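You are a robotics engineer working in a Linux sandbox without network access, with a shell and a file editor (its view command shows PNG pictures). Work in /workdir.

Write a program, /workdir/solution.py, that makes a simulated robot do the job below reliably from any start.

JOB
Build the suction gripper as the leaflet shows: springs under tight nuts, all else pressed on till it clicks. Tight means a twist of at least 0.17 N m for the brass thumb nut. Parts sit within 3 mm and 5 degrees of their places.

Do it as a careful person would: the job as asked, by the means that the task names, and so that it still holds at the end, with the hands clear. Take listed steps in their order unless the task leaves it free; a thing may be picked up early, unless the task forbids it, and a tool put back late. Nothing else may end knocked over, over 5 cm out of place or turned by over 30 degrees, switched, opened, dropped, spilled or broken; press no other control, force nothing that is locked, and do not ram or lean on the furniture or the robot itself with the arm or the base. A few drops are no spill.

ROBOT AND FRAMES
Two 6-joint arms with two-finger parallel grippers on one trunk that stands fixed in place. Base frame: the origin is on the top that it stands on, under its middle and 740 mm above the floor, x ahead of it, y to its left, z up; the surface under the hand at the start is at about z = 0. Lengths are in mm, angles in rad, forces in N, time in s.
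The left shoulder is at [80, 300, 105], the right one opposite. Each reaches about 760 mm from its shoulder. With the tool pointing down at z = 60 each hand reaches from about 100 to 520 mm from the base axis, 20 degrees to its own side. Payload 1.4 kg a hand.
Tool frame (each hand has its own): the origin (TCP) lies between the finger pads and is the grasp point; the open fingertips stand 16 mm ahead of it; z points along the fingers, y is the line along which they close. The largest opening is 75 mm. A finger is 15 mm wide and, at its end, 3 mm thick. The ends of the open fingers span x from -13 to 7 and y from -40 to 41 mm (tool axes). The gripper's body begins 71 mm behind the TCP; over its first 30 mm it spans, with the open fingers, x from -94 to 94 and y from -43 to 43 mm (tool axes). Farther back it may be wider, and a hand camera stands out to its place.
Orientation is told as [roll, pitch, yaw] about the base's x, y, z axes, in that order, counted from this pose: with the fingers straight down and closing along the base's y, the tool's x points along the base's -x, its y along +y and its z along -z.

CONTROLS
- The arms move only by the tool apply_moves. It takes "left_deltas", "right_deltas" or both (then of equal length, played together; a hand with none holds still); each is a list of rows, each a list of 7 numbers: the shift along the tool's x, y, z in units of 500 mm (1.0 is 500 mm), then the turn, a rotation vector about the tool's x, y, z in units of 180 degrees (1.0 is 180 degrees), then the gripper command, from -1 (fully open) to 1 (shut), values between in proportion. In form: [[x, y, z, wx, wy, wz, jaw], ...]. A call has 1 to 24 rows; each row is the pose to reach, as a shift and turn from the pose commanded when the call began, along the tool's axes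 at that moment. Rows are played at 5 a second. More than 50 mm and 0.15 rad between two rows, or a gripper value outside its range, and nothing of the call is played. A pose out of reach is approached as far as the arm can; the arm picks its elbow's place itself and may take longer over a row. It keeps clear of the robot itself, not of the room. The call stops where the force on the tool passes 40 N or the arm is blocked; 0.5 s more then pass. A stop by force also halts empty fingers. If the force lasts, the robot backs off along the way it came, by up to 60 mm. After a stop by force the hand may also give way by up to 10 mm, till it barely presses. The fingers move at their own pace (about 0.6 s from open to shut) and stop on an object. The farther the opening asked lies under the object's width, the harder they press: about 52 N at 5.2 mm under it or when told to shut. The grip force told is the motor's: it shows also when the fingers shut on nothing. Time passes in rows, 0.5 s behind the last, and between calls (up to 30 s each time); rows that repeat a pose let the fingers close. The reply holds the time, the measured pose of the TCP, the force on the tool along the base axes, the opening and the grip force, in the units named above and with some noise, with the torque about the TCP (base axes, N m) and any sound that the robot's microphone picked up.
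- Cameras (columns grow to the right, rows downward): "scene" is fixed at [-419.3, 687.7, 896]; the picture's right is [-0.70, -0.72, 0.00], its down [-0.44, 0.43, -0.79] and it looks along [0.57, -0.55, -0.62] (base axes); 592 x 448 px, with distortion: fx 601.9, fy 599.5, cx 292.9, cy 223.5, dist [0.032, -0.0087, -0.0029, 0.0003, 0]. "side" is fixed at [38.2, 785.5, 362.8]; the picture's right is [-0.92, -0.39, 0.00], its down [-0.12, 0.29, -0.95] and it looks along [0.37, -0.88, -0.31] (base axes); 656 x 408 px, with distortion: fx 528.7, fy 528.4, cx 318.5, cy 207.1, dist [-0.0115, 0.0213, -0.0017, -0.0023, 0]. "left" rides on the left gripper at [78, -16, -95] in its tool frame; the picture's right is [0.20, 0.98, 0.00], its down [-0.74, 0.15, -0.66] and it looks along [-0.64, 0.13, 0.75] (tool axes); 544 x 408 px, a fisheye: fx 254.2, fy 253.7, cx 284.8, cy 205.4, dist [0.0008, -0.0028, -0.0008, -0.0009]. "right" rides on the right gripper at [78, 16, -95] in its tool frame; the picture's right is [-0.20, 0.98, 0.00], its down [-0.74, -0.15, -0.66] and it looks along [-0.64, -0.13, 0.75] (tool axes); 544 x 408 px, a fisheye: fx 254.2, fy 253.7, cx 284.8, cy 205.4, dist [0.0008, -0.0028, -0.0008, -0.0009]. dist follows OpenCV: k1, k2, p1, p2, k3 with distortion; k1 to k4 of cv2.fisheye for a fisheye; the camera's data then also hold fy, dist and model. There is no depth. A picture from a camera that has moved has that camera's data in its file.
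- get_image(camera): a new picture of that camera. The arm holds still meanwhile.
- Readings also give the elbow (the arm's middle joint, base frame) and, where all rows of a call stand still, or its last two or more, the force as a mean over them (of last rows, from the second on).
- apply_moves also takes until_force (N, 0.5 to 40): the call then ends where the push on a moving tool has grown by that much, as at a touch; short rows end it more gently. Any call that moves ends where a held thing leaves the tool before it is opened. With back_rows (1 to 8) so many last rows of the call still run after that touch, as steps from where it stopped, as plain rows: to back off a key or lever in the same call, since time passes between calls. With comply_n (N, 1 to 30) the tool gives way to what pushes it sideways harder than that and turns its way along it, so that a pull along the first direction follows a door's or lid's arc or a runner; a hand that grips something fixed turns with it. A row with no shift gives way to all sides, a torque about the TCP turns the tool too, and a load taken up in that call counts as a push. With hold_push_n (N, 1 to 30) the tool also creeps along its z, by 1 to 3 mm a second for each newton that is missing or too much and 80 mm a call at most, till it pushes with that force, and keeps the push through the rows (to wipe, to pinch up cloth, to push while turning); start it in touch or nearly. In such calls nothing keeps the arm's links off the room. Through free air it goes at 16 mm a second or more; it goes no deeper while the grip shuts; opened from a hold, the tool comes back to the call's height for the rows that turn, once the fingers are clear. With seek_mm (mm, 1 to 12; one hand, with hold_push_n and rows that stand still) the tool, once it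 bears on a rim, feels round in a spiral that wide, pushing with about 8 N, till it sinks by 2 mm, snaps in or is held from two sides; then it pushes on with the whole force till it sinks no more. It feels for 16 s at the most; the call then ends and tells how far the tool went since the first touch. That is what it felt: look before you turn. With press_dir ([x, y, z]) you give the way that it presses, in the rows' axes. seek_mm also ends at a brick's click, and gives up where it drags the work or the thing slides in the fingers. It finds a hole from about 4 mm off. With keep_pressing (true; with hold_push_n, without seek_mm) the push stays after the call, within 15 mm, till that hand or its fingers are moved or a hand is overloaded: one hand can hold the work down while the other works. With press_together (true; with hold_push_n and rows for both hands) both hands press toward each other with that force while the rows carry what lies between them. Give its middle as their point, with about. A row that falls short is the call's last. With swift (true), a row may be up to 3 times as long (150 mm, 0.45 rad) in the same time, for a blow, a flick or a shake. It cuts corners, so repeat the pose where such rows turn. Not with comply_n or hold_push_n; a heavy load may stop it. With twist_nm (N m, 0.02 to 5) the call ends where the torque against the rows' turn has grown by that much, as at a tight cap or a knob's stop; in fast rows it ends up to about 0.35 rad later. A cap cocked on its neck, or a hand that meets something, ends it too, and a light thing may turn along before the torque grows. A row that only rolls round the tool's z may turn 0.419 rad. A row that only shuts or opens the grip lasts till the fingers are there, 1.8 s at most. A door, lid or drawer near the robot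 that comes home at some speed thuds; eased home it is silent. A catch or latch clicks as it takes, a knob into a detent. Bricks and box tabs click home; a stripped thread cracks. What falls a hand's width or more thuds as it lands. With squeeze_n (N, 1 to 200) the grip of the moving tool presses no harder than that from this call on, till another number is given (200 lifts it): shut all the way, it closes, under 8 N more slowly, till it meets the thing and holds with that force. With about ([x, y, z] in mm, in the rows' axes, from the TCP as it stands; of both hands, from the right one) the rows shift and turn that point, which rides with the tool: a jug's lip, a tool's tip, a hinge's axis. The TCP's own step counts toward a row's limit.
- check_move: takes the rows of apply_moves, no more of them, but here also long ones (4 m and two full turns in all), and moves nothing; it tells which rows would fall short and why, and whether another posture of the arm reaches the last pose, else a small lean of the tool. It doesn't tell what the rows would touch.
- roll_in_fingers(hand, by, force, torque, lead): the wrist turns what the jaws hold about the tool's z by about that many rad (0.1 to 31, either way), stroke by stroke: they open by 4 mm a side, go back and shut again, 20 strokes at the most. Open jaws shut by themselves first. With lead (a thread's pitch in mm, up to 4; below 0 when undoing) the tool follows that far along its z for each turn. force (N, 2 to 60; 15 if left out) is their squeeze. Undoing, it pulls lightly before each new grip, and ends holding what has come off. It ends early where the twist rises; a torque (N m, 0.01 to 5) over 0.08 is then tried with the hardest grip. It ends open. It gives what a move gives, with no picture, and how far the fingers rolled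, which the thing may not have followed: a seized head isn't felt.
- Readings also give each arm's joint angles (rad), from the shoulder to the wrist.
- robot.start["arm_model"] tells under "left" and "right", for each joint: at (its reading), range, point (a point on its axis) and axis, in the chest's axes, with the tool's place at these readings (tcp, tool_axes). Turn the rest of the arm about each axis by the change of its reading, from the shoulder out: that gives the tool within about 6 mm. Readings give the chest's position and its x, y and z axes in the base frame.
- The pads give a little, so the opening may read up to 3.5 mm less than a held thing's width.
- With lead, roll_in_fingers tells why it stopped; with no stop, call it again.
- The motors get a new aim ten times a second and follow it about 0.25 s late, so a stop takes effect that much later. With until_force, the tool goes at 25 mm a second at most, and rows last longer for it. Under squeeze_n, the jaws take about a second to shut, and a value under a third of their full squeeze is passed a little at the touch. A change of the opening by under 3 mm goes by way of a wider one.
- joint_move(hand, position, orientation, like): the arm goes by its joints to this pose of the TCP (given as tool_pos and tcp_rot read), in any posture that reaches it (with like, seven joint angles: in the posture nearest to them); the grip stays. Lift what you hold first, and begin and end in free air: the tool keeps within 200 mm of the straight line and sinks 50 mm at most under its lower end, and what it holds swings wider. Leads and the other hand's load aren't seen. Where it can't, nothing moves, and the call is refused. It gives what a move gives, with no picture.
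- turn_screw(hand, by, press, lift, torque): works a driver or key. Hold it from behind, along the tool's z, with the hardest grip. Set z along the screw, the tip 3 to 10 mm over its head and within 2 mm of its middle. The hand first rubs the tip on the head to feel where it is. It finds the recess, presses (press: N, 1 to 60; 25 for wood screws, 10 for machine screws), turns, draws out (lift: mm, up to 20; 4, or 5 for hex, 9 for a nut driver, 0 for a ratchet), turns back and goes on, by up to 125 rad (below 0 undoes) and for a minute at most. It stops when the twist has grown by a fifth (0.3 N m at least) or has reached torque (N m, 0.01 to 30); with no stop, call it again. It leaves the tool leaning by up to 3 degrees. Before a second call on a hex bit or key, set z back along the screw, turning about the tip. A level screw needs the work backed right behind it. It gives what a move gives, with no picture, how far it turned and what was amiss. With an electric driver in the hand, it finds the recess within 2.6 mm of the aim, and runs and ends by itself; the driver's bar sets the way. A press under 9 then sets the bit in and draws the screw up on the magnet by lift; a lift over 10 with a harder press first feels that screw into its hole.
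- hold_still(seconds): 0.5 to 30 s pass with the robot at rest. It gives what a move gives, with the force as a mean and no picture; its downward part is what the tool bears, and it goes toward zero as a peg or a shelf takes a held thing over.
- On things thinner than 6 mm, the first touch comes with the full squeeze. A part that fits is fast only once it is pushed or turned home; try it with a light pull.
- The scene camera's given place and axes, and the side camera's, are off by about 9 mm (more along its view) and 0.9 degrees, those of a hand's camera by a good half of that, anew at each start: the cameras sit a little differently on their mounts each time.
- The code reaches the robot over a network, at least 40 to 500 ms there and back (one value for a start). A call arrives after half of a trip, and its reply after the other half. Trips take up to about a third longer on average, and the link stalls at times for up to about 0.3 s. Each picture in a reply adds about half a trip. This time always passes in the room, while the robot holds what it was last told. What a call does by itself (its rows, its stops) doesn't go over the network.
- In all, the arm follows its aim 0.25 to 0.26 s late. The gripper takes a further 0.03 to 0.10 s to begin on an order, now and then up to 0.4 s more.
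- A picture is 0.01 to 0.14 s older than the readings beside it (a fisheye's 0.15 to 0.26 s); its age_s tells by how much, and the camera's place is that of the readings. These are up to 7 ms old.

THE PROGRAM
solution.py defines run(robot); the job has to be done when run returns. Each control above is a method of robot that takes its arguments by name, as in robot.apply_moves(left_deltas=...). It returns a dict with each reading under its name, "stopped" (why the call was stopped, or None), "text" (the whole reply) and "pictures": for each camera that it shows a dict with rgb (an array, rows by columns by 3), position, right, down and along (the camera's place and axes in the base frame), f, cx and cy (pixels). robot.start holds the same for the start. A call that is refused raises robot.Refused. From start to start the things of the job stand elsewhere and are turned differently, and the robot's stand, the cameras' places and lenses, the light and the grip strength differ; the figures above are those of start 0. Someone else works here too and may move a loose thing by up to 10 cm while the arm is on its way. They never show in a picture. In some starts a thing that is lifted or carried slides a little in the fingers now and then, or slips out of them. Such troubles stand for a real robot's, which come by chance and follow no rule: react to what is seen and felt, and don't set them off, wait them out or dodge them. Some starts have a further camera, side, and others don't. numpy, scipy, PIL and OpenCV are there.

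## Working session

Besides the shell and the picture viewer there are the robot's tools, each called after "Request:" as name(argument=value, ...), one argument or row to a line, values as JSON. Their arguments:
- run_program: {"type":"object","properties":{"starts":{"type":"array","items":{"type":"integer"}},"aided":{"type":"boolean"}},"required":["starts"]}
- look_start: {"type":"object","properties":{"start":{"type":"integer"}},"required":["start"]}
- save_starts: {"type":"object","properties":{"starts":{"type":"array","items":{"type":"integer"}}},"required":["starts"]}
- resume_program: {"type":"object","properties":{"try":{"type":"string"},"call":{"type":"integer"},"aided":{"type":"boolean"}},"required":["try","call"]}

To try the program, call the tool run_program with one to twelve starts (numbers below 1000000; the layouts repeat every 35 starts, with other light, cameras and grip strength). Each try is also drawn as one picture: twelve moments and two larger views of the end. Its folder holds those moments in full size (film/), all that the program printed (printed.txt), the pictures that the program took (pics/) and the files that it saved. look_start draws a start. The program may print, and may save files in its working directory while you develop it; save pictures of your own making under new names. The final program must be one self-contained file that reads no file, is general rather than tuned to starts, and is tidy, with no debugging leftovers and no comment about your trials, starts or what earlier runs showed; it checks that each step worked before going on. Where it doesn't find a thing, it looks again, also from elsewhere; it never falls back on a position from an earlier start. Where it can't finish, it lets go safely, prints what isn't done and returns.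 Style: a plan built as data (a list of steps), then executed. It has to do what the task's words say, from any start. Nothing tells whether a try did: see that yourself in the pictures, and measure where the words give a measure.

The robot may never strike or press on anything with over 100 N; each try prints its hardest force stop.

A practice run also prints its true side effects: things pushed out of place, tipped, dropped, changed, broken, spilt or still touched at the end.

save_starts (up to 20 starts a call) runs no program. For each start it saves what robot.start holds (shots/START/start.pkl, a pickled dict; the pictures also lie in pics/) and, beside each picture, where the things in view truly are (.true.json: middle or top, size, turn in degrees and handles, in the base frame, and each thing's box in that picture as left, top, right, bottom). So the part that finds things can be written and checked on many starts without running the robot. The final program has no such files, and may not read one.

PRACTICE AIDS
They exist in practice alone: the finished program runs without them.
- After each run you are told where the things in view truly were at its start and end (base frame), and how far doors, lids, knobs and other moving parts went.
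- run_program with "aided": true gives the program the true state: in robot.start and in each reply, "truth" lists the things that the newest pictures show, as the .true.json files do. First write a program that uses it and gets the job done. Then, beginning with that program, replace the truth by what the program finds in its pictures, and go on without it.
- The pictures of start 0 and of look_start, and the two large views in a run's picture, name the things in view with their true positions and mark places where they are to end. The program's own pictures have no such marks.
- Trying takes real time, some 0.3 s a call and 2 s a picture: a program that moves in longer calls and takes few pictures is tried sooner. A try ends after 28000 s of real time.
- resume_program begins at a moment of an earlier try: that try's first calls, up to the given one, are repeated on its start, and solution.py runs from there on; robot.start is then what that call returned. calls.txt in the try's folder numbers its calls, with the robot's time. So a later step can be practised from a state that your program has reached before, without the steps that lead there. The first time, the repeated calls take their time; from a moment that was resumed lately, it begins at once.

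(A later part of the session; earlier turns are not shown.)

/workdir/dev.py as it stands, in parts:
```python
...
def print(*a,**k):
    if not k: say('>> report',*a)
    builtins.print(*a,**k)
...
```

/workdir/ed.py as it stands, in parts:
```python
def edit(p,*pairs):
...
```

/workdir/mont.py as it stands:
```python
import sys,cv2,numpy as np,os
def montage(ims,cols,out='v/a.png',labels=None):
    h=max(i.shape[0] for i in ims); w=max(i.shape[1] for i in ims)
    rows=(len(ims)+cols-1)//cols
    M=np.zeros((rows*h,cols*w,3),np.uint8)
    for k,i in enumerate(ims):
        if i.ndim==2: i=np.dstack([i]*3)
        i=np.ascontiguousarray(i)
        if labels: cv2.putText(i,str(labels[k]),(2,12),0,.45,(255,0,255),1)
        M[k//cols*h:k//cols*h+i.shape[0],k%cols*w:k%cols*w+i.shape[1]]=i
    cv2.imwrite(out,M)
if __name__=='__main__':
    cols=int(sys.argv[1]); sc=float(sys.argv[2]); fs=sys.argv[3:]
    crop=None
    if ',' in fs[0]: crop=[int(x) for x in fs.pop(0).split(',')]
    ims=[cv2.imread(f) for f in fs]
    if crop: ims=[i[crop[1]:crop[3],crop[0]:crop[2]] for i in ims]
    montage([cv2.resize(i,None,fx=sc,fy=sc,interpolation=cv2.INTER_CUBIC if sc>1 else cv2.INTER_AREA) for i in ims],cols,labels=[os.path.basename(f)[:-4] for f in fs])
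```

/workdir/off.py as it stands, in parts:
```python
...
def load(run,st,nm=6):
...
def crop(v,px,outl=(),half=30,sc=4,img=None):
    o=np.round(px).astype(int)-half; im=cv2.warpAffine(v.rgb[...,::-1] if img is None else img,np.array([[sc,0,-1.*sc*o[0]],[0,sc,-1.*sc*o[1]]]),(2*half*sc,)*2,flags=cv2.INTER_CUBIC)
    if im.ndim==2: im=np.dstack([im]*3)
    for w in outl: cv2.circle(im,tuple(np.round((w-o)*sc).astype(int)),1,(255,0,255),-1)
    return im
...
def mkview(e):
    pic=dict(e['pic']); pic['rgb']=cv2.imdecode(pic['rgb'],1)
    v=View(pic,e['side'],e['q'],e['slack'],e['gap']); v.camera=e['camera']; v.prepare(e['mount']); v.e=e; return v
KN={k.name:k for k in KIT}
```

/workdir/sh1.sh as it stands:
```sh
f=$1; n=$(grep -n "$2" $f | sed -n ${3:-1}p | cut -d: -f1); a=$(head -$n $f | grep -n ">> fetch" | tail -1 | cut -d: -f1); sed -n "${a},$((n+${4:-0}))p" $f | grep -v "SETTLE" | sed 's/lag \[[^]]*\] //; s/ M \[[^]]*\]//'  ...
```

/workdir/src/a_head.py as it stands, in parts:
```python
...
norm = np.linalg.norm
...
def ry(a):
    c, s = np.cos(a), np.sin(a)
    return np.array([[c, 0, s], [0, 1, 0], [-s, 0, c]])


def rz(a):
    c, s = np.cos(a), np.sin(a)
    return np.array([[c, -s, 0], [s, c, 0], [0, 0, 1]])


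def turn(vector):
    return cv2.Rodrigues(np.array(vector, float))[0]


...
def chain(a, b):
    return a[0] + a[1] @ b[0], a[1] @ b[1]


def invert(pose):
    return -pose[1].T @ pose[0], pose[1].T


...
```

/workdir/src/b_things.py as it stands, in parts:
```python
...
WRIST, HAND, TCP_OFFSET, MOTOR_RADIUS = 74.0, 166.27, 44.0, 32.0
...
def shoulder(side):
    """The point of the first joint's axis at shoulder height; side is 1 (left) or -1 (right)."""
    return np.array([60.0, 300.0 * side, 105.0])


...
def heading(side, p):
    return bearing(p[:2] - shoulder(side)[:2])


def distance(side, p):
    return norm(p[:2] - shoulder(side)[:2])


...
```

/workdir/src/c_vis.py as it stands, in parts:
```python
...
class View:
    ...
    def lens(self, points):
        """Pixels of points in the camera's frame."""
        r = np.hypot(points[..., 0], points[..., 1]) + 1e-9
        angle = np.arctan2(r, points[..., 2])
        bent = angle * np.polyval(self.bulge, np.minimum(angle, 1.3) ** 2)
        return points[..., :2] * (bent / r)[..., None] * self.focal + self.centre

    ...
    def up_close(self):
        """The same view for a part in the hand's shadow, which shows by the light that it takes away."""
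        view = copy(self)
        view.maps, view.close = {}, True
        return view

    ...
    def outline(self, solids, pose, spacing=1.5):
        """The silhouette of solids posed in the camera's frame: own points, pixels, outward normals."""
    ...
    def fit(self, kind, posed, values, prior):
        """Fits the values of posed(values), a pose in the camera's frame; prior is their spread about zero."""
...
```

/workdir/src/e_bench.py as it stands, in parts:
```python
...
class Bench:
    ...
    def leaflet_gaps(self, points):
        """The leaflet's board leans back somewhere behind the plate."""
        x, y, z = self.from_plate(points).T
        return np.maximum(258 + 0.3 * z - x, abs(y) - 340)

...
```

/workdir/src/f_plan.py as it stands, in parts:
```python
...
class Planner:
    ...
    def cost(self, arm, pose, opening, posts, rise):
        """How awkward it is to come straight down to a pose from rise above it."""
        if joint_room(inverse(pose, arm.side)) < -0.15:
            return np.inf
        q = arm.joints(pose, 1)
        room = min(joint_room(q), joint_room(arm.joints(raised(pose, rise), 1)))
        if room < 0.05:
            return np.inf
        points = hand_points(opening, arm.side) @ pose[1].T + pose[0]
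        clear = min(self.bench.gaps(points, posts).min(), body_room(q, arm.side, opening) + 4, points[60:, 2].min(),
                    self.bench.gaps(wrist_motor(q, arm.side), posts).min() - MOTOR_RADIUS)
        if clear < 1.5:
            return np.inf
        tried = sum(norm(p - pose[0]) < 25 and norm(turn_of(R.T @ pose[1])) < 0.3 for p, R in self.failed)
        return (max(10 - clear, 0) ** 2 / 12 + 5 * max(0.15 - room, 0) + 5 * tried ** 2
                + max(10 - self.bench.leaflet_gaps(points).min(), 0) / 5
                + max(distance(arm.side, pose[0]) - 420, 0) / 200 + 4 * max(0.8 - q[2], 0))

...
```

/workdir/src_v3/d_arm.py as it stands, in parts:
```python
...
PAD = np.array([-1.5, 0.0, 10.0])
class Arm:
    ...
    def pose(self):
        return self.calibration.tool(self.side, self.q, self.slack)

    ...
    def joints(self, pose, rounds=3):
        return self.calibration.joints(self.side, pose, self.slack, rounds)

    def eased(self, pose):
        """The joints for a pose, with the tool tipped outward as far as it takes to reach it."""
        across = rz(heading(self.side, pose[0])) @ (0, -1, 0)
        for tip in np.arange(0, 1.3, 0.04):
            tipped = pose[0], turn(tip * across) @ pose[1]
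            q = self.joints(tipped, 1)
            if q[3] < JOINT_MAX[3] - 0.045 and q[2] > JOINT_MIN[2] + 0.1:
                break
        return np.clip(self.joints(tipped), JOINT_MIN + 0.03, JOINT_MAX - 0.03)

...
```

```bash
cd /workdir && cat > e.py <<'E'
from ed import edit
edit('src/d_arm.py',
('    def eased(self, pose):','            q = self.joints(tipped, 1)'),'''    def eased(self, pose):
        """The joints for a pose, tipped outward as far as it takes to reach it; close to the base, about the wrist."""
        outward, across, _ = rz(heading(self.side, pose[0])).T
        lever = np.interp(distance(self.side, pose[0]), (140, 175), (HAND, 0))
        for tip in np.arange(0, 1.3, 0.04):
            tipped = pose[0] + tip * lever * outward, turn(-tip * across) @ pose[1]
''')
edit('src/f_plan.py',
'''        return (max(10 - clear, 0) ** 2 / 12 + 5 * max(0.15 - room, 0) + 5 * tried ** 2
                + max(10 - self.bench.leaflet_gaps(points).min(), 0) / 5
''','''        other_arm = norm((points - shoulder(-arm.side))[:, :2], axis=1).min()
        return (max(10 - clear, 0) ** 2 / 12 + 5 * max(0.15 - room, 0) + 5 * tried ** 2
                + max(10 - self.bench.leaflet_gaps(points).min(), 0) / 5 + max(80 - other_arm, 0) / 5
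''')
E
python3 e.py; timeout 500 python3 t44.py
```

```text
cup (116, -207) r c1.4 lean -0.15 q0 0.74 spin 0.50 jump 0.14 room 5 end 0 | l c3.0 lean 0.60 q0 1.38 spin -0.58 jump 0.17 room 81 end 0
cup (146, -421) r c0.2 lean 0.20 q0 -0.99 spin 0.55 jump 0.15 room 12 end 0 | r c0.2 lean 0.20 q0 -0.95 spin -0.78 jump 0.29 room 6 end 0
cup (130, -230) r c2.4 lean -0.30 q0 0.40 spin 0.40 jump 0.15 room -1 end 0 | l c4.2 lean 0.70 q0 1.32 spin -0.78 jump 0.18 room 76 end 0
cup (150, -250) r c2.3 lean -0.30 q0 0.13 spin 0.40 jump 0.15 room 2 end 0 | l c4.4 lean 0.70 q0 1.28 spin -1.01 jump 0.14 room 55 end 0
cup (160, -300) r c3.3 lean -0.30 q0 -0.40 spin 0.39 jump 0.19 room -1 end 0 | r c5.9 lean -0.45 q0 -0.68 spin 0.48 jump 0.17 room -2 end 0
cup (140, -370) r c2.1 lean -0.15 q0 -1.05 spin 0.47 jump 0.17 room 3 end 0 | r c3.7 lean -0.45 q0 -1.16 spin 0.33 jump 0.17 room 7 end 0
cup (110, -420) r c0.2 lean 0.20 q0 -1.23 spin 0.73 jump 0.16 room 6 end 0 | r c0.8 lean 0.20 q0 -1.24 spin 1.53 jump 0.12 room 4 end 0
cup (90, -170) r c0.2 lean 0.20 q0 1.35 spin 0.60 jump 0.16 room 10 end 0 | r c0.3 lean 0.20 q0 1.40 spin -0.93 jump 0.11 room 4 end 0
cup (86, 109) l c0.1 lean 0.20 q0 1.45 spin 0.21 jump 0.16 room 9 end 0 | r c0.1 lean 0.20 q0 1.52 spin -0.18 jump 0.14 room 80 end 0
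cup (100, 30) r c2.0 lean -0.15 q0 1.26 spin 1.81 jump 0.17 room 84 end 0 | l c2.9 lean 0.60 q0 1.20 spin -1.15 jump 0.10 room 77 end 0
cup (80, -60) l c1.6 lean -0.00 q0 1.41 spin 1.49 jump 0.20 room 84 end 0 | r c2.6 lean 0.60 q0 1.26 spin -0.94 jump 0.10 room 67 end 0
cup (175, -300) r c1.4 lean -0.15 q0 -0.30 spin 0.49 jump 0.17 room 11 end 0 | r c3.1 lean -0.30 q0 -0.54 spin 0.64 jump 0.15 room 0 end 0
cap (116, -207) r c1.9 lean -0.15 q0 0.74 spin 0.50 jump 0.14 room 9 end 0 | l c3.7 lean 0.60 q0 1.38 spin -0.58 jump 0.18 room 81 end 0
cap (146, -421) r c1.1 lean 0.30 q0 -0.92 spin 0.61 jump 0.14 room 11 end 0 | r c1.2 lean 0.30 q0 -0.89 spin 1.04 jump 0.12 room 10 end 0
cap (130, -230) r c3.5 lean -0.30 q0 0.40 spin 0.40 jump 0.15 room 3 end 0 | l c4.9 lean 0.70 q0 1.32 spin -0.78 jump 0.18 room 76 end 0
cap (150, -250) r c2.4 lean -0.15 q0 0.19 spin 0.48 jump 0.14 room 3 end 0 | r c4.1 lean -0.45 q0 0.08 spin 0.34 jump 0.14 room 7 end 0
cap (160, -300) r c3.1 lean -0.30 q0 -0.50 spin 0.49 jump 0.18 room 0 end 0 | l c12.3 lean 0.70 q0 1.32 spin -0.55 jump 0.23 room 68 end 0
cap (140, -370) r c2.8 lean -0.30 q0 -1.21 spin 0.50 jump 0.16 room 8 end 0 | r c4.9 lean -0.00 q0 -0.98 spin 0.54 jump 0.17 room 1 end 0
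cap (110, -420) r c1.3 lean 0.30 q0 -1.30 spin -1.53 jump 0.37 room 6 end 0 | r c1.3 lean 0.30 q0 -1.10 spin 1.47 jump 0.12 room 4 end 0
cap (90, -170) l c0.5 lean 0.10 q0 1.47 spin 0.96 jump 0.13 room 69 end 0 | l c0.7 lean 0.10 q0 1.46 spin 1.36 jump 0.20 room 84 end 0
cap (86, 109) l c0.2 lean 0.10 q0 1.43 spin 0.19 jump 0.16 room 19 end 0 | l c0.2 lean 0.10 q0 1.39 spin 0.55 jump 0.15 room 52 end 0
cap (100, 30) l c2.0 lean -0.30 q0 1.33 spin 0.29 jump 0.09 room 75 end 0 | r c2.4 lean -0.15 q0 1.26 spin 1.81 jump 0.17 room 84 end 0
cap (80, -60) l c0.7 lean -0.00 q0 1.41 spin 1.49 jump 0.20 room 84 end 0 | l c2.4 lean -0.30 q0 1.26 spin 1.54 jump 0.18 room 83 end 0
cap (175, -300) r c1.9 lean -0.15 q0 -0.30 spin 0.49 jump 0.17 room 10 end 0 | r c2.9 lean -0.30 q0 -0.54 spin 0.64 jump 0.15 room 5 end 0
```

```bash
cd /workdir && f=runs/030_start44/out.txt; grep -n "report" $f | cut -c1-120; sh sh1.sh $f "report" 1 32 | tail -42;  echo ----; sh sh1.sh $f "report.*probe has shifted" 1 0 | tail -8; echo ----;  sh sh1.sh $f "report.*probe has shifted" 2 0 | tail -8
```

```text
170:>> report Trying again, as the left arm was stopped: stopped in row 5 (left hand): the held thing left the tool; the
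220:>> report Trying again, as the vacuum ejector has come off.
362:>> report Trying again, as the box probe has shifted in the fingers.
400:>> report Trying again, as the right arm was stopped: stopped in row 14 (right hand): the held thing left the tool; 
483:>> report Trying again, as the right arm was stopped: stopped in row 9 (right hand): the held thing left the tool; t
556:>> report Trying again, as the box probe has shifted in the fingers.
1195:>> report Trying again, as the suction cup is no longer where it was.
1245:>> report The gripper is built.
   before regain l 95.5 p [248.6 459.3 173. ] F [-1.3 -1.6  0.1] gap 74.9 0.0  
   regain l 185.8 p [251.1 462.4 175. ] F [1.3 1.4 1.2] gap 74.9 0.0  
   follow9 l 188.2 p [187.2 419.4  79.6] F [0.2 0.  1.5] gap 44.1 0.1  
look 32 approach 0 [-0.  0.  0.]
   follow3 l 189.7 p [188.9 421.5  49.1] F [ 0.  -0.5  0.4] gap 44.1 0.0  
look 33 approach 0 [-0.  0.  0.]
   follow6 l 191.7 p [191.  423.6  24.4] F [0.  1.  0.3] gap 44.1 0.1  
   set_op5 l 194.2 p [191.4 423.8  24. ] F [-0.5  0.7  4.1] gap 23.3 31.5  
look 34 pick 0 [-0.  0.  0.]
   before regain l 196.5 p [190.2 422.8  52.7] F [ 0.3 -0.2  0.6] gap 0.0 1.1 stopped in row 5 (left hand): the held thing left the tool; th
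   regain l 197.3 p [190.2 422.8  52.7] F [-1.6  0.1 -1. ] gap 0.0 1.3  
>> report Trying again, as the left arm was stopped: stopped in row 5 (left hand): the held thing left the tool; the commanded pose is now t
>> recover 195s cpu 11
   releas1 l 198.2 p [190.2 422.8  52.7] F [ 0.2  0.4 -0.2] gap 0.0 1.5  
   set_op2 l 199.4 p [190.2 422.9  52.7] F [-0.5 -0.8 -0.1] gap 14.8 0.0  
   follow8 l 201.7 p [190.3 421.3 144.1] F [-0.7 -0.5 -0.8] gap 14.8 0.0  
>> look_from 198s cpu 11
   follow20 l 206.6 p [163.2 450.3  84.6] F [0.1 0.2 0.2] gap 74.7 0.2  
look 35 pictures 0 [-0.  0.  0.]
   follow17 l 210.8 p [165.7 444.6  84.2] F [-0.2 -0.5  1.4] gap 74.7 0.1  
look 36 pictures 0 [-0.  0.  0.]
   follow16 l 214.9 p [191.2 422.4  86.5] F [-0.6  0.5  2.2] gap 74.7 0.1  
look 37 pictures 0 [-0.  0.  0.]
   follow16 l 218.9 p [212.4 395.9  86.1] F [-0.9 -0.2  1.1] gap 74.7 0.1  
look 38 pictures 0 [-0.  0.  0.]
   follow17 l 223.2 p [217.5 392.   85.5] F [ 1.  -0.5  1.5] gap 74.7 0.0  
look 39 pictures 0 [-0.  0.  0.]
found vacuum ejector [192. 428.  16.] axis [0. 0. 1.] True true-est [-0.   -0.19 -0.  ] tilt 0 yaw -124.0
>> fetch vacuum ejector at (0, 24) on the plate 220s cpu 14
carry left vacuum ejector [191.91 428.03   0.  ] cost 0.2 lean -0.00 44 [340.37  76.46  50.  ] True
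>> pick 220s cpu 14
   follow21 l 231.9 p [191.  428.4  80.5] F [-0.3 -1.   0. ] gap 43.9 0.0  
look 40 approach 0 [-0.  0.  0.]
   follow3 l 233.4 p [189.7 427.2  47.9] F [0.3 0.3 1.4] gap 43.9 0.0  
look 41 approach 0 [-0.  0.  0.]
   follow6 l 235.4 p [192.4 428.3  24.1] F [-0.9  0.5  1.4] gap 43.9 0.1  
   set_op5 l 237.8 p [192.5 428.5  23.7] F [-0.1  1.   5.2] gap 23.2 31.9  
look 42 pick 0 [-0.  0.  0.]
   follow5 l 239.7 p [191.3 427.4  52.1] F [ 0.5 -0.6 -0.4] gap 23.2 31.3  
>> put_on vacuum ejector at (0, 24) on the plate 236s cpu 15
   before regain l 249.7 p [339.7  77.5  99. ] F [ 0.2 -0.4 -0.3] gap 1.0 0.0 stopped in row 19 (left hand): the held thing left the tool; t
   regain l 250.5 p [340.2  77.   98.8] F [ 0.7 -0.3 -0.3] gap 1.0 0.1  
----
   set_op5 r 486.0 p [ 285.9 -274.8   37.1] F [0.1 1.  3.3] gap 16.9 32.0  
look 78 pick 0 [-0.  0. -0.]
   follow5 r 487.9 p [ 283.6 -274.5   64.6] F [-0.5  0.6 -1.3] gap 16.9 31.8  
>> put_on box probe at (0, -38) on the plate 442s cpu 29
   follow19 r 492.5 p [338.5  14.  105.5] F [1.6 1.5 0.8] gap 16.9 32.7  
look 79 check_grip 4 [-0.05 -0.02 -0.34]
grip box probe [-5.66 -0.05 26.93] tilt 18.9 true-est [ 1.48  1.95 -7.59] tilt 0 yaw -36.0
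>> report Trying again, as the box probe has shifted in the fingers.
----
   set_op5 r 762.7 p [ 296.4 -217.6   36.4] F [ 0.6 -0.1  5.7] gap 17.0 32.2  
look 127 pick 1 [-0.19  0.08 -0.06]
   follow5 r 764.5 p [ 294.1 -217.9   63.9] F [ 0.1  0.4 -1.4] gap 17.0 32.6  
>> put_on box probe at (0, -38) on the plate 686s cpu 43
   follow17 r 768.8 p [336.   14.9 107.5] F [2.5 2.1 0.3] gap 17.0 32.0  
look 128 check_grip 4 [ 0.52 -0.62 -0.41]
grip box probe [-6.18 -0.06 27.55] tilt 18.5 true-est [ 1.43  1.95 -7.  ] tilt 0 yaw 12.0
>> report Trying again, as the box probe has shifted in the fingers.
```

```bash
cd /workdir && grep -h "^grip" runs/02[6-9]*/out.txt runs/030*/out.txt | sed 's/grip \(.*\) \[.*\] tilt \([0-9.]*\) true-est \[\(.*\)\] tilt \([0-9]*\).*/\2 \4 \1 \3/' | awk '$1>6 || ($2>6 && $2<80)' | sort -n | cut -c1-70 | head -60; cat > t42.py <<'E'
from off import *
ims=[];lab=[]
for run,ns in (('030_start44',(78,79,127,128)),):
  E=pickle.load(open(f'runs/{run}/views.pkl','rb'))
  for n in ns:
    v=mkview(E[n]).up_close(); k=KN[E[n]['held']]; g=E[n]['grip']
    def posed(x): return chain((PAD + x[:3], ry(x[3])), (g[0] - PAD, g[1]))
    for tip in (0,.3,-.3):
        fits=[v.fit(k,lambda x:chain(invert(v.mount),posed(x)),(0,0,z,tip),(1.2,.5,4,.15)) for z in range(-6,16,3)]
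        f=max(fits,key=lambda f:f.support-0.03*norm(f.values/(1.2,.5,4,.15))); print(n,tip,f.values,'%.2f %.2f'%(f.support,f.visible))
        o=v.outline(k.solids,chain(invert(v.mount),posed(f.values)),4); px=v.lens(chain(invert(v.mount),g)[0]+chain(invert(v.mount),g)[1][:,2]*k.height/2)
        ims.append(crop(v,px,o[1],65,3)); lab.append(f'{n} {tip}')
montage(ims,6,labels=lab)
E
timeout 100 python3 t42.py
```

```text
0.7 45 vacuum ejector -9.8  -0.66  1.85
5.8 11 blanking cap 0.   4.   0.84
5.8 12 blanking cap 0.87 3.67 0.05
6.4 0 silencer  1.51 -0.79 -0.99
10.7 11 spring -0.93  0.29 -5.05
10.9 0 spring 148.58 -17.02 -26.13
11.0 12 suction cup -0.84  1.75 -7.41
11.0 4 suction cup -51.08 259.38  69.  
11.1 0 spring  -39.25 -290.21   23.46
11.1 10 suction cup -1.47  1.77  0.21
11.1 11 blanking cap -0.86  2.16 -0.42
11.1 11 vacuum ejector -1.79 -1.1  -2.82
11.1 12 suction cup -2.1   1.68 -6.52
11.2 12 brass thumb nut -0.11 -3.54 -0.54
11.2 12 brass thumb nut -0.78 -0.47 -0.39
11.2 12 suction cup -2.72 -0.2  -7.67
11.2 12 vacuum ejector -0.53 -0.01  5.8 
11.3 11 brass thumb nut -1.29 -1.94 -1.4 
11.3 168 spring  0.08  1.63 -5.18
11.4 11 vacuum ejector -0.85  0.16 -4.75
11.4 12 brass thumb nut  1.04 -4.22 -3.18
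11.4 12 brass thumb nut -0.41 -2.1  -0.55
11.4 12 suction cup -0.58  0.13 -6.84
11.5 11 brass thumb nut -1.1  -0.7  -3.98
11.6 25 vacuum ejector 1.19 1.58 0.84
13.6 32 vacuum ejector -8.93  0.81  3.99
15.1 18 box probe -0.02 -1.12 -0.78
15.3 18 box probe -0.27 -1.65 -1.02
15.3 18 brass thumb nut -1.17  0.8  -0.44
15.5 18 box probe -0.27  1.55 -1.19
18.5 0 box probe  1.43  1.95 -7.  
18.6 0 brass thumb nut  0.62 -0.08  2.62
18.9 0 box probe  1.48  1.95 -7.59
19.6 22 suction cup -0.49 -0.26 -6.28
20.9 18 box probe  0.67 -0.27 -0.2 
21.3 18 box probe -0.65  1.04 -0.91
26.0 20 suction cup -2.04 -0.94 -4.33
89.4 121 vacuum ejector -1.78 -8.12 -6.51
89.4 90 spring -0.68  0.7  -0.33
89.5 91 vacuum ejector -0.41  0.18 -0.16
89.7 90 brass thumb nut  0.72  0.31 -0.58
89.7 92 box probe -2.36  1.82 -0.87
89.8 89 blanking cap  0.1  -0.09 -0.58
89.9 90 suction cup  1.24  3.54 -2.06
90.1 90 suction cup -0.2  -4.56 -2.01
90.1 90 vacuum ejector -0.19 -0.38  0.42
101.1 102 blanking cap -2.61  1.11 -1.65
101.1 102 brass thumb nut  0.04 -0.1  -1.83
101.1 102 suction cup -0.57  1.38 -1.86
101.1 4 suction cup -65.45 260.62  67.4 
101.2 102 brass thumb nut -0.07 -2.56 -2.62
101.2 102 suction cup  0.88 -1.06 -0.62
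101.3 102 brass thumb nut -0.5   1.09 -0.66
101.5 102 brass thumb nut -0.43  1.49 -2.92
101.6 102 brass thumb nut  0.97 -4.83 -0.4 
78 0 [-0.27  0.   -0.18  0.05] 0.96 0.45
78 0.3 [-0.33  0.   -0.08  0.05] 0.97 0.45
78 -0.3 [-0.23 -0.01  1.08  0.  ] 0.72 0.46
79 0 [-0.41  0.    0.41  0.01] 0.65 0.45
79 0.3 [-0.46 -0.14  0.03 -0.02] 0.62 0.46
79 -0.3 [-1.16 -0.11 -6.19 -0.33] 0.76 0.37
127 0 [-0.22 -0.08  0.44  0.05] 0.90 0.45
127 0.3 [-0.21 -0.05  0.44  0.05] 0.90 0.45
127 -0.3 [-0.14 -0.11  1.55  0.02] 0.65 0.46
128 0 [-0.4   0.06  0.27  0.  ] 0.61 0.45
128 0.3 [-0.44 -0.15  0.16 -0.01] 0.60 0.45
128 -0.3 [-1.16 -0.06 -5.82 -0.32] 0.74 0.36
```

View /workdir/v/a.png

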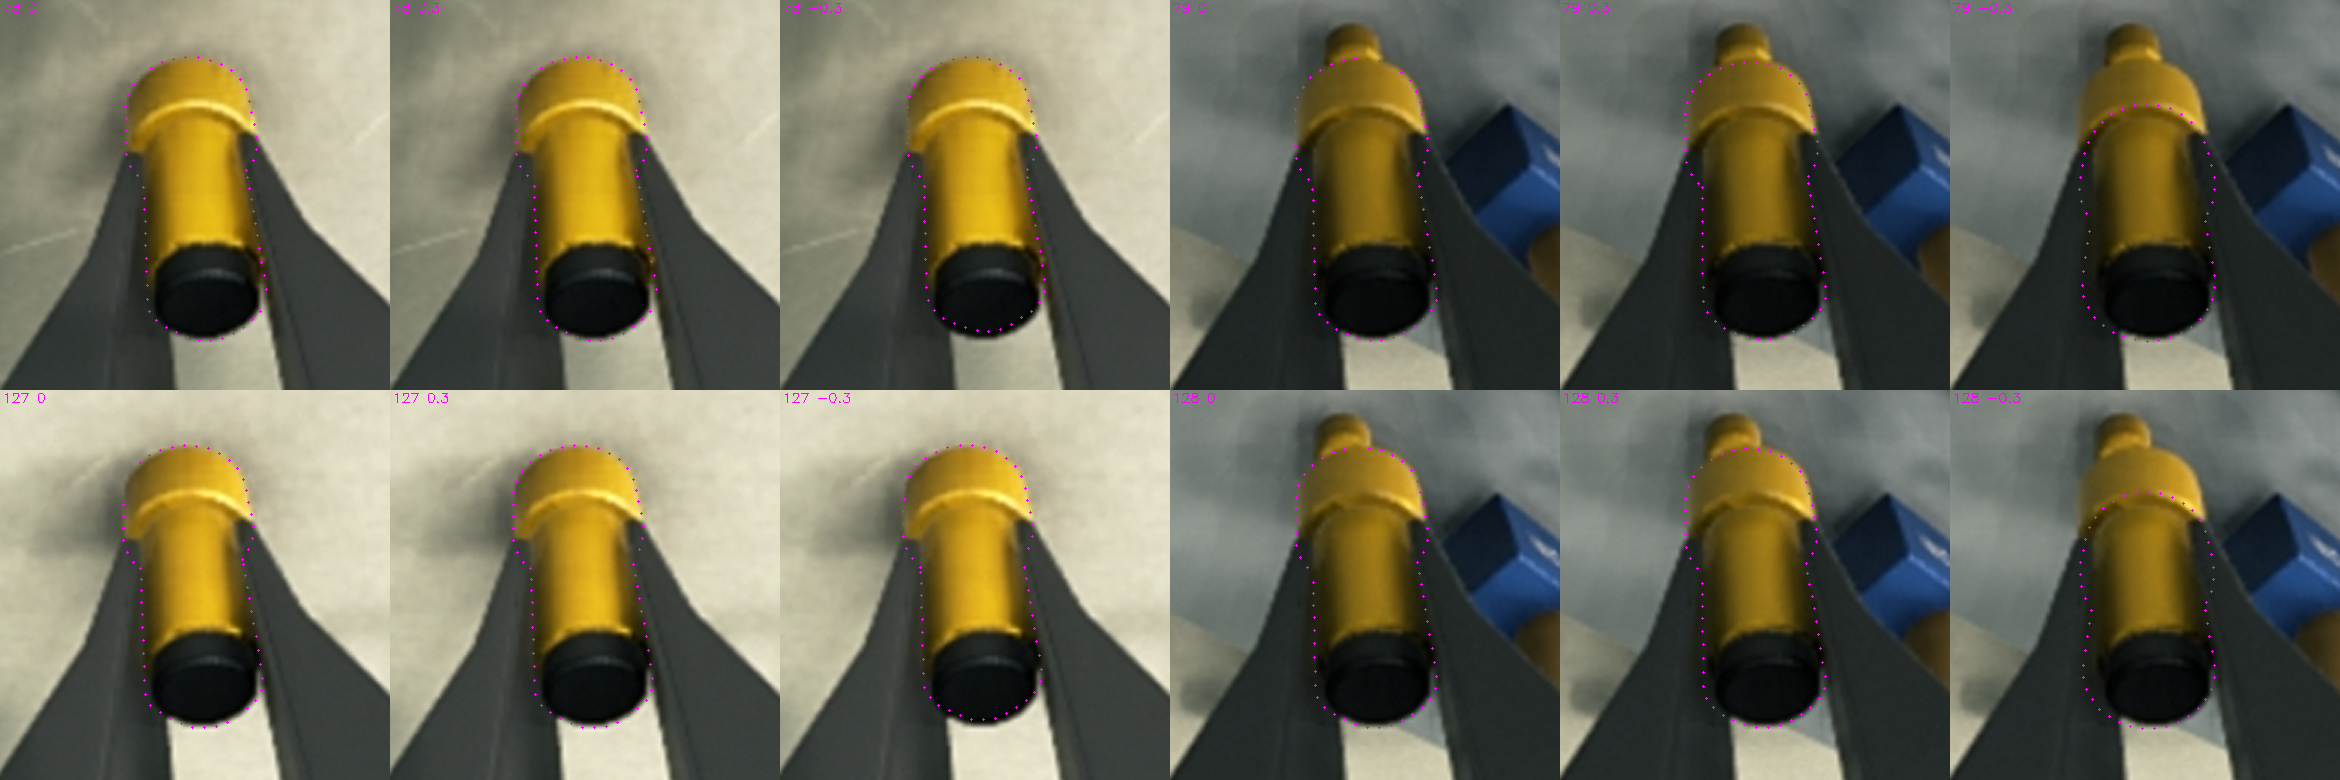

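```bash
cd /workdir && cat > t46.py <<'E'
from off import *
import glob
R=[]
runs=sorted(glob.glob('runs/02[6-9]*')+glob.glob('runs/030*'))[int(sys.argv[1])::2]
for run in runs:
    if not os.path.exists(run+'/views.pkl') or 'start36' in run: continue
    E=pickle.load(open(run+'/views.pkl','rb'))
    for n,e in enumerate(E):
        if e['tag']!='check_grip' or 'camera' not in e or not e['truth']: continue
        v=mkview(e).up_close(); k=KN[e['held']]; g=e['grip']; tool=chain(e['camera'],invert(e['mount']))
        def posed(x): return chain((PAD + x[:3], ry(x[3])), (g[0] - PAD, g[1]))
        mid=lambda g:chain(tool,g)[0]+chain(tool,g)[1][:,2]*k.height/2
        c=[t for t in e['truth'] if t['name']==k.name and norm(np.array(t['centre'])-mid(g))<25]
        if not c: continue
        F=[]
        for z,tip in product(range(-6,16,3),(0,.3,-.3)):
            f=v.fit(k,lambda x:chain(invert(v.mount),posed(x)),(0,0,z,tip),(1.2,.5,4,.15)); gg=posed(f.values)
            F.append((f.support,f.visible,*f.values,np.degrees(np.arccos(np.clip(chain(tool,gg)[1][2,2],-1,1))),norm(mid(gg)-c[0]['centre'])))
        R.append((run,n,k.name,c[0]['tilt'],np.array(F),norm(mid(g)-c[0]['centre'])))
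pickle.dump(R,open(f'/tmp/grips{sys.argv[1]}.pkl','wb'))
E
(timeout 550 python3 t46.py 0 & timeout 550 python3 t46.py 1; wait); cat > t47.py <<'E'
import pickle,numpy as np
R=pickle.load(open('/tmp/grips0.pkl','rb'))+pickle.load(open('/tmp/grips1.pkl','rb')); print(len(R),'moved',sum(r[5]>3.5 for r in R))
pr=np.array((1.2,.5,4,.15))
for pw in (0,0.5,1):
  for pen in (0.03,0.05,0.08):
    bad=[]
    for run,n,k,tilt,F,e0 in R:
        sc=F[:,0]*(F[:,1]/max(F[:,1].max(),1e-6))**pw-pen*np.linalg.norm(F[:,2:6]/pr,axis=1); f=F[sc.argmax()]
        tilt=min(tilt,180-tilt) if k=='spring' else tilt
        if (abs(f[5])>0.1 and abs(f[6]-tilt)>7) or (f[7]>4.5): bad.append('%s/%d %s %.0f/%d %.1f(%.1f)'%(run[5:8]+run[14:],n,k[-3:],f[6],tilt,f[7],e0))
    print(pw,pen,len(bad)); 
    if (pw,pen)==(0,0.03): base=set(bad); print(bad)
    else: print('   new',set(bad)-base,'\n   gone',base-set(bad))
E
python3 t47.py
```

```text
682 moved 183
0 0.03 80
['0272/144 nut 1/0 5.4(6.0)', '02812/76 cer 5/0 5.9(3.1)', '02812/137 nut 5/0 6.1(7.6)', '02812/201 cup 11/12 6.9(6.6)', '02814/53 cap 6/11 4.7(2.8)', '02814/137 nut 4/0 4.8(5.7)', '02814/199 cup 10/12 6.8(5.9)', '02814/221 cup 11/12 7.8(7.7)', '02814/230 cup 1/0 4.6(4.9)', '02814/251 cup 0/0 5.0(5.7)', '02816/158 nut 4/1 6.2(6.2)', '02816/191 cup 4/0 5.7(5.1)', '02918/80 nut 4/1 6.5(6.9)', '02918/90 nut 5/1 6.0(6.9)', '02918/95 cup 2/1 5.0(5.4)', '02918/99 cup 2/1 5.1(5.9)', '02920/117 cup 3/1 5.6(6.1)', '02920/119 cup 3/2 4.8(4.0)', '02920/120 cup 3/2 5.0(4.4)', '02920/121 cup 3/2 4.9(4.4)', '02920/122 cup 4/2 6.5(6.6)', '02922/356 obe 15/18 4.9(5.0)', '02922/387 nut 1/0 4.7(4.8)', '02922/392 cup 5/1 4.9(4.4)', '02922/400 cup 3/1 4.6(4.9)', '02922/404 cup 3/0 5.0(5.4)', '02926/101 cup 4/3 19.9(20.4)', '02928/36 tor 10/32 9.2(5.9)', '02928/37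 tor 0/45 9.2(9.0)', '02928/46 tor 2/90 5.1(4.9)', '02928/48 tor 1/90 4.9(5.0)', '02928/49 tor 1/90 4.8(4.9)', '02928/50 tor 1/90 5.1(5.0)', '02928/51 tor 0/89 4.8(4.5)', '02928/110 nut 5/0 5.9(6.4)', '02928/125 nut 19/0 3.3(2.5)', '02928/196 cup 4/0 5.0(5.3)', '03031/71 nut 3/0 4.7(4.8)', '03031/112 cup 2/0 5.8(5.9)', '03033/43 obe 2/0 4.6(4.3)', '03041/88 cup 0/0 4.7(5.5)', '03047/39 cer 5/0 5.4(2.2)', '03047/43 obe 7/0 2.5(3.1)', '03047/116 nut 6/0 6.5(7.0)', '02711/67 nut 3/1 4.9(5.6)', '02813/98 ing 11/11 5.9(5.7)', '02813/147 nut 1/1 7.0(7.0)', '02813/220 cup 17/22 7.6(6.9)', '02813/233 cup 2/1 5.1(5.8)', '02815/27 cap 0/0 5.3(5.2)', '02815/121 tor 89/121 10.1(11.6)', '02815/130 tor 11/11 5.0(5.1)', '02815/143 cer 4/0 6.0(6.2)', '02817/90 ing 12/12 5.6(5.6)', '02817/168 cup 4/0 5.3(5.4)', '02817/176 cup 2/1 4.9(5.4)', '02817/193 cup 90/90 5.6(5.3)', '02817/225 cup 90/90 5.4(4.9)', '02817/241 cup 11/12 7.5(6.6)', '02817/250 cup 3/0 5.3(5.4)', '02919/119 nut 5/0 6.6(7.1)', '02919/410 cup 26/20 4.7(4.2)', '02919/423 cup 2/0 4.9(5.6)', '02919/427 cup 1/0 5.4(6.0)', '02919/431 cup 2/0 4.7(5.2)', '02921/173 nut 6/0 6.3(6.6)', '02923/78 nut 4/1 6.5(1.2)', '02923/83 nut 7/1 5.5(5.9)', '02925/84 nut 17/1 2.2(0.6)', '03030/75 nut 3/0 7.1(5.9)', '03038/72 nut 4/1 5.9(5.9)', '03038/82 nut 2/0 5.0(5.6)', '03038/91 cup 6/0 5.2(4.4)', '03044/62 tor 15/25 6.1(6.2)', '03044/79 obe 19/0 8.4(4.1)', '03044/80 obe 21/18 5.7(10.7)', '03044/119 obe 20/18 5.1(6.8)', '03044/128 obe 18/0 7.6(3.3)', '03044/129 obe 21/18 5.8(9.9)', '03044/201 cup 5/1 6.5(6.8)']
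0 0.05 78
   new {'02813/220 cup 20/22 7.2(6.9)', '02918/80 nut 4/1 6.6(6.9)', '02919/119 nut 6/0 7.2(7.1)', '03044/62 tor 11/25 6.0(6.2)'} 
   gone {'02918/80 nut 4/1 6.5(6.9)', '03044/62 tor 15/25 6.1(6.2)', '02928/125 nut 19/0 3.3(2.5)', '02813/220 cup 17/22 7.6(6.9)', '03044/79 obe 19/0 8.4(4.1)', '02919/119 nut 5/0 6.6(7.1)'}
0 0.08 73
   new {'03044/129 obe 1/18 9.8(9.9)', '02920/131 cup 2/1 4.7(5.2)', '02813/220 cup 20/22 7.2(6.9)', '03044/62 tor 11/25 6.0(6.2)', '02919/119 nut 6/0 7.2(7.1)', '02928/37 tor 1/45 9.2(9.0)', '02816/191 cup 0/0 5.1(5.1)', '02918/80 nut 4/1 6.6(6.9)', '03044/80 obe 1/18 10.8(10.7)', '02920/119 cup 0/2 4.5(4.0)'} 
   gone {'03044/80 obe 21/18 5.7(10.7)', '02812/76 cer 5/0 5.9(3.1)', '02918/80 nut 4/1 6.5(6.9)', '03044/62 tor 15/25 6.1(6.2)', '02928/125 nut 19/0 3.3(2.5)', '02923/78 nut 4/1 6.5(1.2)', '02925/84 nut 17/1 2.2(0.6)', '02813/220 cup 17/22 7.6(6.9)', '02928/37 tor 0/45 9.2(9.0)', '02920/119 cup 3/2 4.8(4.0)', '02814/53 cap 6/11 4.7(2.8)', '03044/79 obe 19/0 8.4(4.1)', '03044/128 obe 18/0 7.6(3.3)', '03044/129 obe 21/18 5.8(9.9)', '02816/191 cup 4/0 5.7(5.1)', '02919/119 nut 5/0 6.6(7.1)', '03047/39 cer 5/0 5.4(2.2)'}
0.5 0.03 77
   new {'02926/101 cup 5/3 19.9(20.4)', '03047/116 nut 6/0 6.6(7.0)', '02813/233 cup 1/1 5.1(5.8)', '03041/88 cup 1/0 4.7(5.5)', '02817/225 cup 90/90 5.3(4.9)', '02920/122 cup 4/2 6.4(6.6)', '03038/91 cup 6/0 4.9(4.4)', '02817/168 cup 4/0 5.1(5.4)', '02928/36 tor 12/32 8.8(5.9)', '03038/82 nut 1/0 4.7(5.6)', '02817/241 cup 11/12 7.6(6.6)', '02813/147 nut 2/1 7.0(7.0)', '03038/72 nut 4/1 5.8(5.9)', '02814/251 cup 1/0 4.7(5.7)'} 
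   gone {'02813/233 cup 2/1 5.1(5.8)', '02817/225 cup 90/90 5.4(4.9)', '03041/88 cup 0/0 4.7(5.5)', '02814/251 cup 0/0 5.0(5.7)', '02926/101 cup 4/3 19.9(20.4)', '02920/122 cup 4/2 6.5(6.6)', '02817/241 cup 11/12 7.5(6.6)', '03038/91 cup 6/0 5.2(4.4)', '02928/36 tor 10/32 9.2(5.9)', '03033/43 obe 2/0 4.6(4.3)', '03038/82 nut 2/0 5.0(5.6)', '03044/79 obe 19/0 8.4(4.1)', '03044/128 obe 18/0 7.6(3.3)', '03038/72 nut 4/1 5.9(5.9)', '02813/147 nut 1/1 7.0(7.0)', '03047/116 nut 6/0 6.5(7.0)', '02817/168 cup 4/0 5.3(5.4)'}
0.5 0.05 76
   new {'02926/101 cup 5/3 19.9(20.4)', '03047/116 nut 6/0 6.6(7.0)', '02813/233 cup 1/1 5.1(5.8)', '02920/131 cup 2/1 4.7(5.2)', '02813/220 cup 20/22 7.2(6.9)', '02817/225 cup 90/90 5.3(4.9)', '03041/88 cup 1/0 4.7(5.5)', '02920/122 cup 4/2 6.4(6.6)', '02817/168 cup 4/0 5.1(5.4)', '03038/91 cup 6/0 4.9(4.4)', '03038/82 nut 1/0 4.7(5.6)', '03044/62 tor 11/25 6.0(6.2)', '02817/241 cup 11/12 7.6(6.6)', '02813/147 nut 2/1 7.0(7.0)', '03038/72 nut 4/1 5.8(5.9)', '02814/251 cup 1/0 4.7(5.7)'} 
   gone {'02817/225 cup 90/90 5.4(4.9)', '02926/101 cup 4/3 19.9(20.4)', '02817/241 cup 11/12 7.5(6.6)', '03033/43 obe 2/0 4.6(4.3)', '03044/79 obe 19/0 8.4(4.1)', '03044/128 obe 18/0 7.6(3.3)', '02813/147 nut 1/1 7.0(7.0)', '03038/82 nut 2/0 5.0(5.6)', '03038/72 nut 4/1 5.9(5.9)', '03044/62 tor 15/25 6.1(6.2)', '03038/91 cup 6/0 5.2(4.4)', '02925/84 nut 17/1 2.2(0.6)', '02920/122 cup 4/2 6.5(6.6)', '03047/116 nut 6/0 6.5(7.0)', '02817/168 cup 4/0 5.3(5.4)', '02813/233 cup 2/1 5.1(5.8)', '02928/125 nut 19/0 3.3(2.5)', '02814/251 cup 0/0 5.0(5.7)', '03041/88 cup 0/0 4.7(5.5)', '02813/220 cup 17/22 7.6(6.9)'}
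0.5 0.08 72
   new {'03047/116 nut 6/0 6.6(7.0)', '02813/233 cup 1/1 5.1(5.8)', '02920/131 cup 2/1 4.7(5.2)', '02813/220 cup 20/22 7.2(6.9)', '03041/88 cup 1/0 4.7(5.5)', '02920/122 cup 4/2 6.4(6.6)', '02817/168 cup 4/0 5.1(5.4)', '03038/91 cup 6/0 4.9(4.4)', '03038/82 nut 1/0 4.7(5.6)', '03044/62 tor 11/25 6.0(6.2)', '02817/241 cup 11/12 7.6(6.6)', '02928/37 tor 1/45 9.2(9.0)', '02817/225 cup 89/90 5.1(4.9)', '02816/191 cup 0/0 5.1(5.1)', '02813/147 nut 2/1 7.0(7.0)', '03038/72 nut 4/1 5.8(5.9)', '02920/119 cup 0/2 4.5(4.0)'} 
   gone {'02817/225 cup 90/90 5.4(4.9)', '02817/241 cup 11/12 7.5(6.6)', '03033/43 obe 2/0 4.6(4.3)', '02920/119 cup 3/2 4.8(4.0)', '03044/79 obe 19/0 8.4(4.1)', '03044/128 obe 18/0 7.6(3.3)', '02813/147 nut 1/1 7.0(7.0)', '03047/39 cer 5/0 5.4(2.2)', '03038/82 nut 2/0 5.0(5.6)', '03038/72 nut 4/1 5.9(5.9)', '02816/191 cup 4/0 5.7(5.1)', '02812/76 cer 5/0 5.9(3.1)', '03044/62 tor 15/25 6.1(6.2)', '03038/91 cup 6/0 5.2(4.4)', '02925/84 nut 17/1 2.2(0.6)', '02920/122 cup 4/2 6.5(6.6)', '03047/116 nut 6/0 6.5(7.0)', '02817/168 cup 4/0 5.3(5.4)', '02813/233 cup 2/1 5.1(5.8)', '02928/125 nut 19/0 3.3(2.5)', '02923/78 nut 4/1 6.5(1.2)', '03041/88 cup 0/0 4.7(5.5)', '02813/220 cup 17/22 7.6(6.9)', '02928/37 tor 0/45 9.2(9.0)', '02814/53 cap 6/11 4.7(2.8)'}
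1 0.03 79
   new {'02926/101 cup 5/3 19.9(20.4)', '03047/116 nut 6/0 6.6(7.0)', '03044/62 tor 11/25 6.0(6.2)', '02817/241 cup 11/12 7.6(6.6)', '02922/404 cup 4/0 5.0(5.4)', '02817/250 cup 4/0 5.0(5.4)', '02815/143 cer 3/0 5.9(6.2)', '02919/427 cup 2/0 5.5(6.0)', '02813/229 cup 4/0 4.8(4.5)', '03038/72 nut 4/1 5.8(5.9)', '02812/137 nut 3/0 5.5(7.6)', '02813/233 cup 1/1 5.1(5.8)', '03030/75 nut 6/0 5.5(5.9)', '03038/91 cup 6/0 4.9(4.4)', '02817/168 cup 4/0 5.1(5.4)', '03038/82 nut 1/0 4.7(5.6)', '02817/225 cup 89/90 5.1(4.9)', '02922/387 nut 2/0 4.5(4.8)', '03044/201 cup 6/1 6.5(6.8)', '02814/251 cup 1/0 4.7(5.7)', '02920/131 cup 2/1 4.7(5.2)', '03041/88 cup 1/0 4.7(5.5)', '03031/112 cup 1/0 5.8(5.9)', '02928/36 tor 12/32 8.8(5.9)', '02918/95 cup 1/1 4.8(5.4)', '02817/176 cup 3/1 4.9(5.4)', '02813/147 nut 2/1 7.0(7.0)', '02920/122 cup 8/2 6.4(6.6)'} 
   gone {'02817/225 cup 90/90 5.4(4.9)', '02817/176 cup 2/1 4.9(5.4)', '02926/101 cup 4/3 19.9(20.4)', '02817/241 cup 11/12 7.5(6.6)', '03033/43 obe 2/0 4.6(4.3)', '03044/79 obe 19/0 8.4(4.1)', '03044/128 obe 18/0 7.6(3.3)', '02813/147 nut 1/1 7.0(7.0)', '03030/75 nut 3/0 7.1(5.9)', '03038/82 nut 2/0 5.0(5.6)', '02918/95 cup 2/1 5.0(5.4)', '02815/143 cer 4/0 6.0(6.2)', '02919/427 cup 1/0 5.4(6.0)', '03038/72 nut 4/1 5.9(5.9)', '02812/137 nut 5/0 6.1(7.6)', '02817/250 cup 3/0 5.3(5.4)', '02922/404 cup 3/0 5.0(5.4)', '03044/62 tor 15/25 6.1(6.2)', '03038/91 cup 6/0 5.2(4.4)', '02922/387 nut 1/0 4.7(4.8)', '02920/122 cup 4/2 6.5(6.6)', '02928/36 tor 10/32 9.2(5.9)', '03047/116 nut 6/0 6.5(7.0)', '02817/168 cup 4/0 5.3(5.4)', '02813/233 cup 2/1 5.1(5.8)', '03044/201 cup 5/1 6.5(6.8)', '03041/88 cup 0/0 4.7(5.5)', '02814/251 cup 0/0 5.0(5.7)', '03031/112 cup 2/0 5.8(5.9)'}
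1 0.05 77
   new {'02926/101 cup 5/3 19.9(20.4)', '03047/116 nut 6/0 6.6(7.0)', '03044/62 tor 11/25 6.0(6.2)', '02817/241 cup 11/12 7.6(6.6)', '02919/427 cup 2/0 5.5(6.0)', '02815/143 cer 3/0 5.9(6.2)', '02817/250 cup 4/0 5.0(5.4)', '03038/72 nut 4/1 5.8(5.9)', '02813/233 cup 1/1 5.1(5.8)', '02813/220 cup 20/22 7.2(6.9)', '03030/75 nut 6/0 5.5(5.9)', '03038/91 cup 6/0 4.9(4.4)', '02817/168 cup 4/0 5.1(5.4)', '03038/82 nut 1/0 4.7(5.6)', '02817/225 cup 89/90 5.1(4.9)', '02922/387 nut 2/0 4.5(4.8)', '02814/251 cup 1/0 4.7(5.7)', '02816/191 cup 0/0 5.1(5.1)', '02920/131 cup 2/1 4.7(5.2)', '03041/88 cup 1/0 4.7(5.5)', '03031/112 cup 1/0 5.8(5.9)', '02920/122 cup 4/2 6.4(6.6)', '02928/36 tor 12/32 8.8(5.9)', '02918/95 cup 1/1 4.8(5.4)', '02817/176 cup 3/1 4.9(5.4)', '02813/147 nut 2/1 7.0(7.0)'} 
   gone {'02817/225 cup 90/90 5.4(4.9)', '02817/176 cup 2/1 4.9(5.4)', '02926/101 cup 4/3 19.9(20.4)', '02817/241 cup 11/12 7.5(6.6)', '03033/43 obe 2/0 4.6(4.3)', '03044/79 obe 19/0 8.4(4.1)', '03044/128 obe 18/0 7.6(3.3)', '02813/147 nut 1/1 7.0(7.0)', '03030/75 nut 3/0 7.1(5.9)', '03038/82 nut 2/0 5.0(5.6)', '02918/95 cup 2/1 5.0(5.4)', '02815/143 cer 4/0 6.0(6.2)', '02919/427 cup 1/0 5.4(6.0)', '03038/72 nut 4/1 5.9(5.9)', '02816/191 cup 4/0 5.7(5.1)', '02817/250 cup 3/0 5.3(5.4)', '03044/62 tor 15/25 6.1(6.2)', '03038/91 cup 6/0 5.2(4.4)', '02925/84 nut 17/1 2.2(0.6)', '02922/387 nut 1/0 4.7(4.8)', '02920/122 cup 4/2 6.5(6.6)', '02928/36 tor 10/32 9.2(5.9)', '03047/116 nut 6/0 6.5(7.0)', '02817/168 cup 4/0 5.3(5.4)', '02813/233 cup 2/1 5.1(5.8)', '03041/88 cup 0/0 4.7(5.5)', '02814/251 cup 0/0 5.0(5.7)', '03031/112 cup 2/0 5.8(5.9)', '02813/220 cup 17/22 7.6(6.9)'}
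1 0.08 73
   new {'02926/101 cup 5/3 19.9(20.4)', '03047/116 nut 6/0 6.6(7.0)', '03044/62 tor 11/25 6.0(6.2)', '02817/241 cup 11/12 7.6(6.6)', '02920/122 cup 3/2 6.3(6.6)', '02920/117 cup 1/1 6.2(6.1)', '02919/427 cup 2/0 5.5(6.0)', '02815/143 cer 3/0 5.9(6.2)', '03038/72 nut 4/1 5.8(5.9)', '02920/119 cup 0/2 4.5(4.0)', '02813/233 cup 1/1 5.1(5.8)', '02813/220 cup 20/22 7.2(6.9)', '03030/75 nut 6/0 5.5(5.9)', '02817/168 cup 4/0 5.1(5.4)', '03038/91 cup 6/0 4.9(4.4)', '03038/82 nut 1/0 4.7(5.6)', '02817/225 cup 89/90 5.1(4.9)', '02922/387 nut 2/0 4.5(4.8)', '02814/251 cup 1/0 4.7(5.7)', '02816/191 cup 0/0 5.1(5.1)', '02920/131 cup 2/1 4.7(5.2)', '03041/88 cup 1/0 4.7(5.5)', '03031/112 cup 1/0 5.8(5.9)', '02918/95 cup 1/1 4.8(5.4)', '02817/176 cup 3/1 4.9(5.4)', '02813/147 nut 2/1 7.0(7.0)'} 
   gone {'02817/225 cup 90/90 5.4(4.9)', '02817/176 cup 2/1 4.9(5.4)', '02926/101 cup 4/3 19.9(20.4)', '02817/241 cup 11/12 7.5(6.6)', '03033/43 obe 2/0 4.6(4.3)', '02920/119 cup 3/2 4.8(4.0)', '03044/79 obe 19/0 8.4(4.1)', '03044/128 obe 18/0 7.6(3.3)', '02813/147 nut 1/1 7.0(7.0)', '03030/75 nut 3/0 7.1(5.9)', '03047/39 cer 5/0 5.4(2.2)', '03038/82 nut 2/0 5.0(5.6)', '02918/95 cup 2/1 5.0(5.4)', '02815/143 cer 4/0 6.0(6.2)', '02919/427 cup 1/0 5.4(6.0)', '03038/72 nut 4/1 5.9(5.9)', '02816/191 cup 4/0 5.7(5.1)', '02812/76 cer 5/0 5.9(3.1)', '02920/117 cup 3/1 5.6(6.1)', '03044/62 tor 15/25 6.1(6.2)', '03038/91 cup 6/0 5.2(4.4)', '02925/84 nut 17/1 2.2(0.6)', '02922/387 nut 1/0 4.7(4.8)', '02920/122 cup 4/2 6.5(6.6)', '03047/116 nut 6/0 6.5(7.0)', '02817/168 cup 4/0 5.3(5.4)', '02813/233 cup 2/1 5.1(5.8)', '02928/125 nut 19/0 3.3(2.5)', '02814/251 cup 0/0 5.0(5.7)', '03041/88 cup 0/0 4.7(5.5)', '03031/112 cup 2/0 5.8(5.9)', '02813/220 cup 17/22 7.6(6.9)', '02814/53 cap 6/11 4.7(2.8)'}
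```

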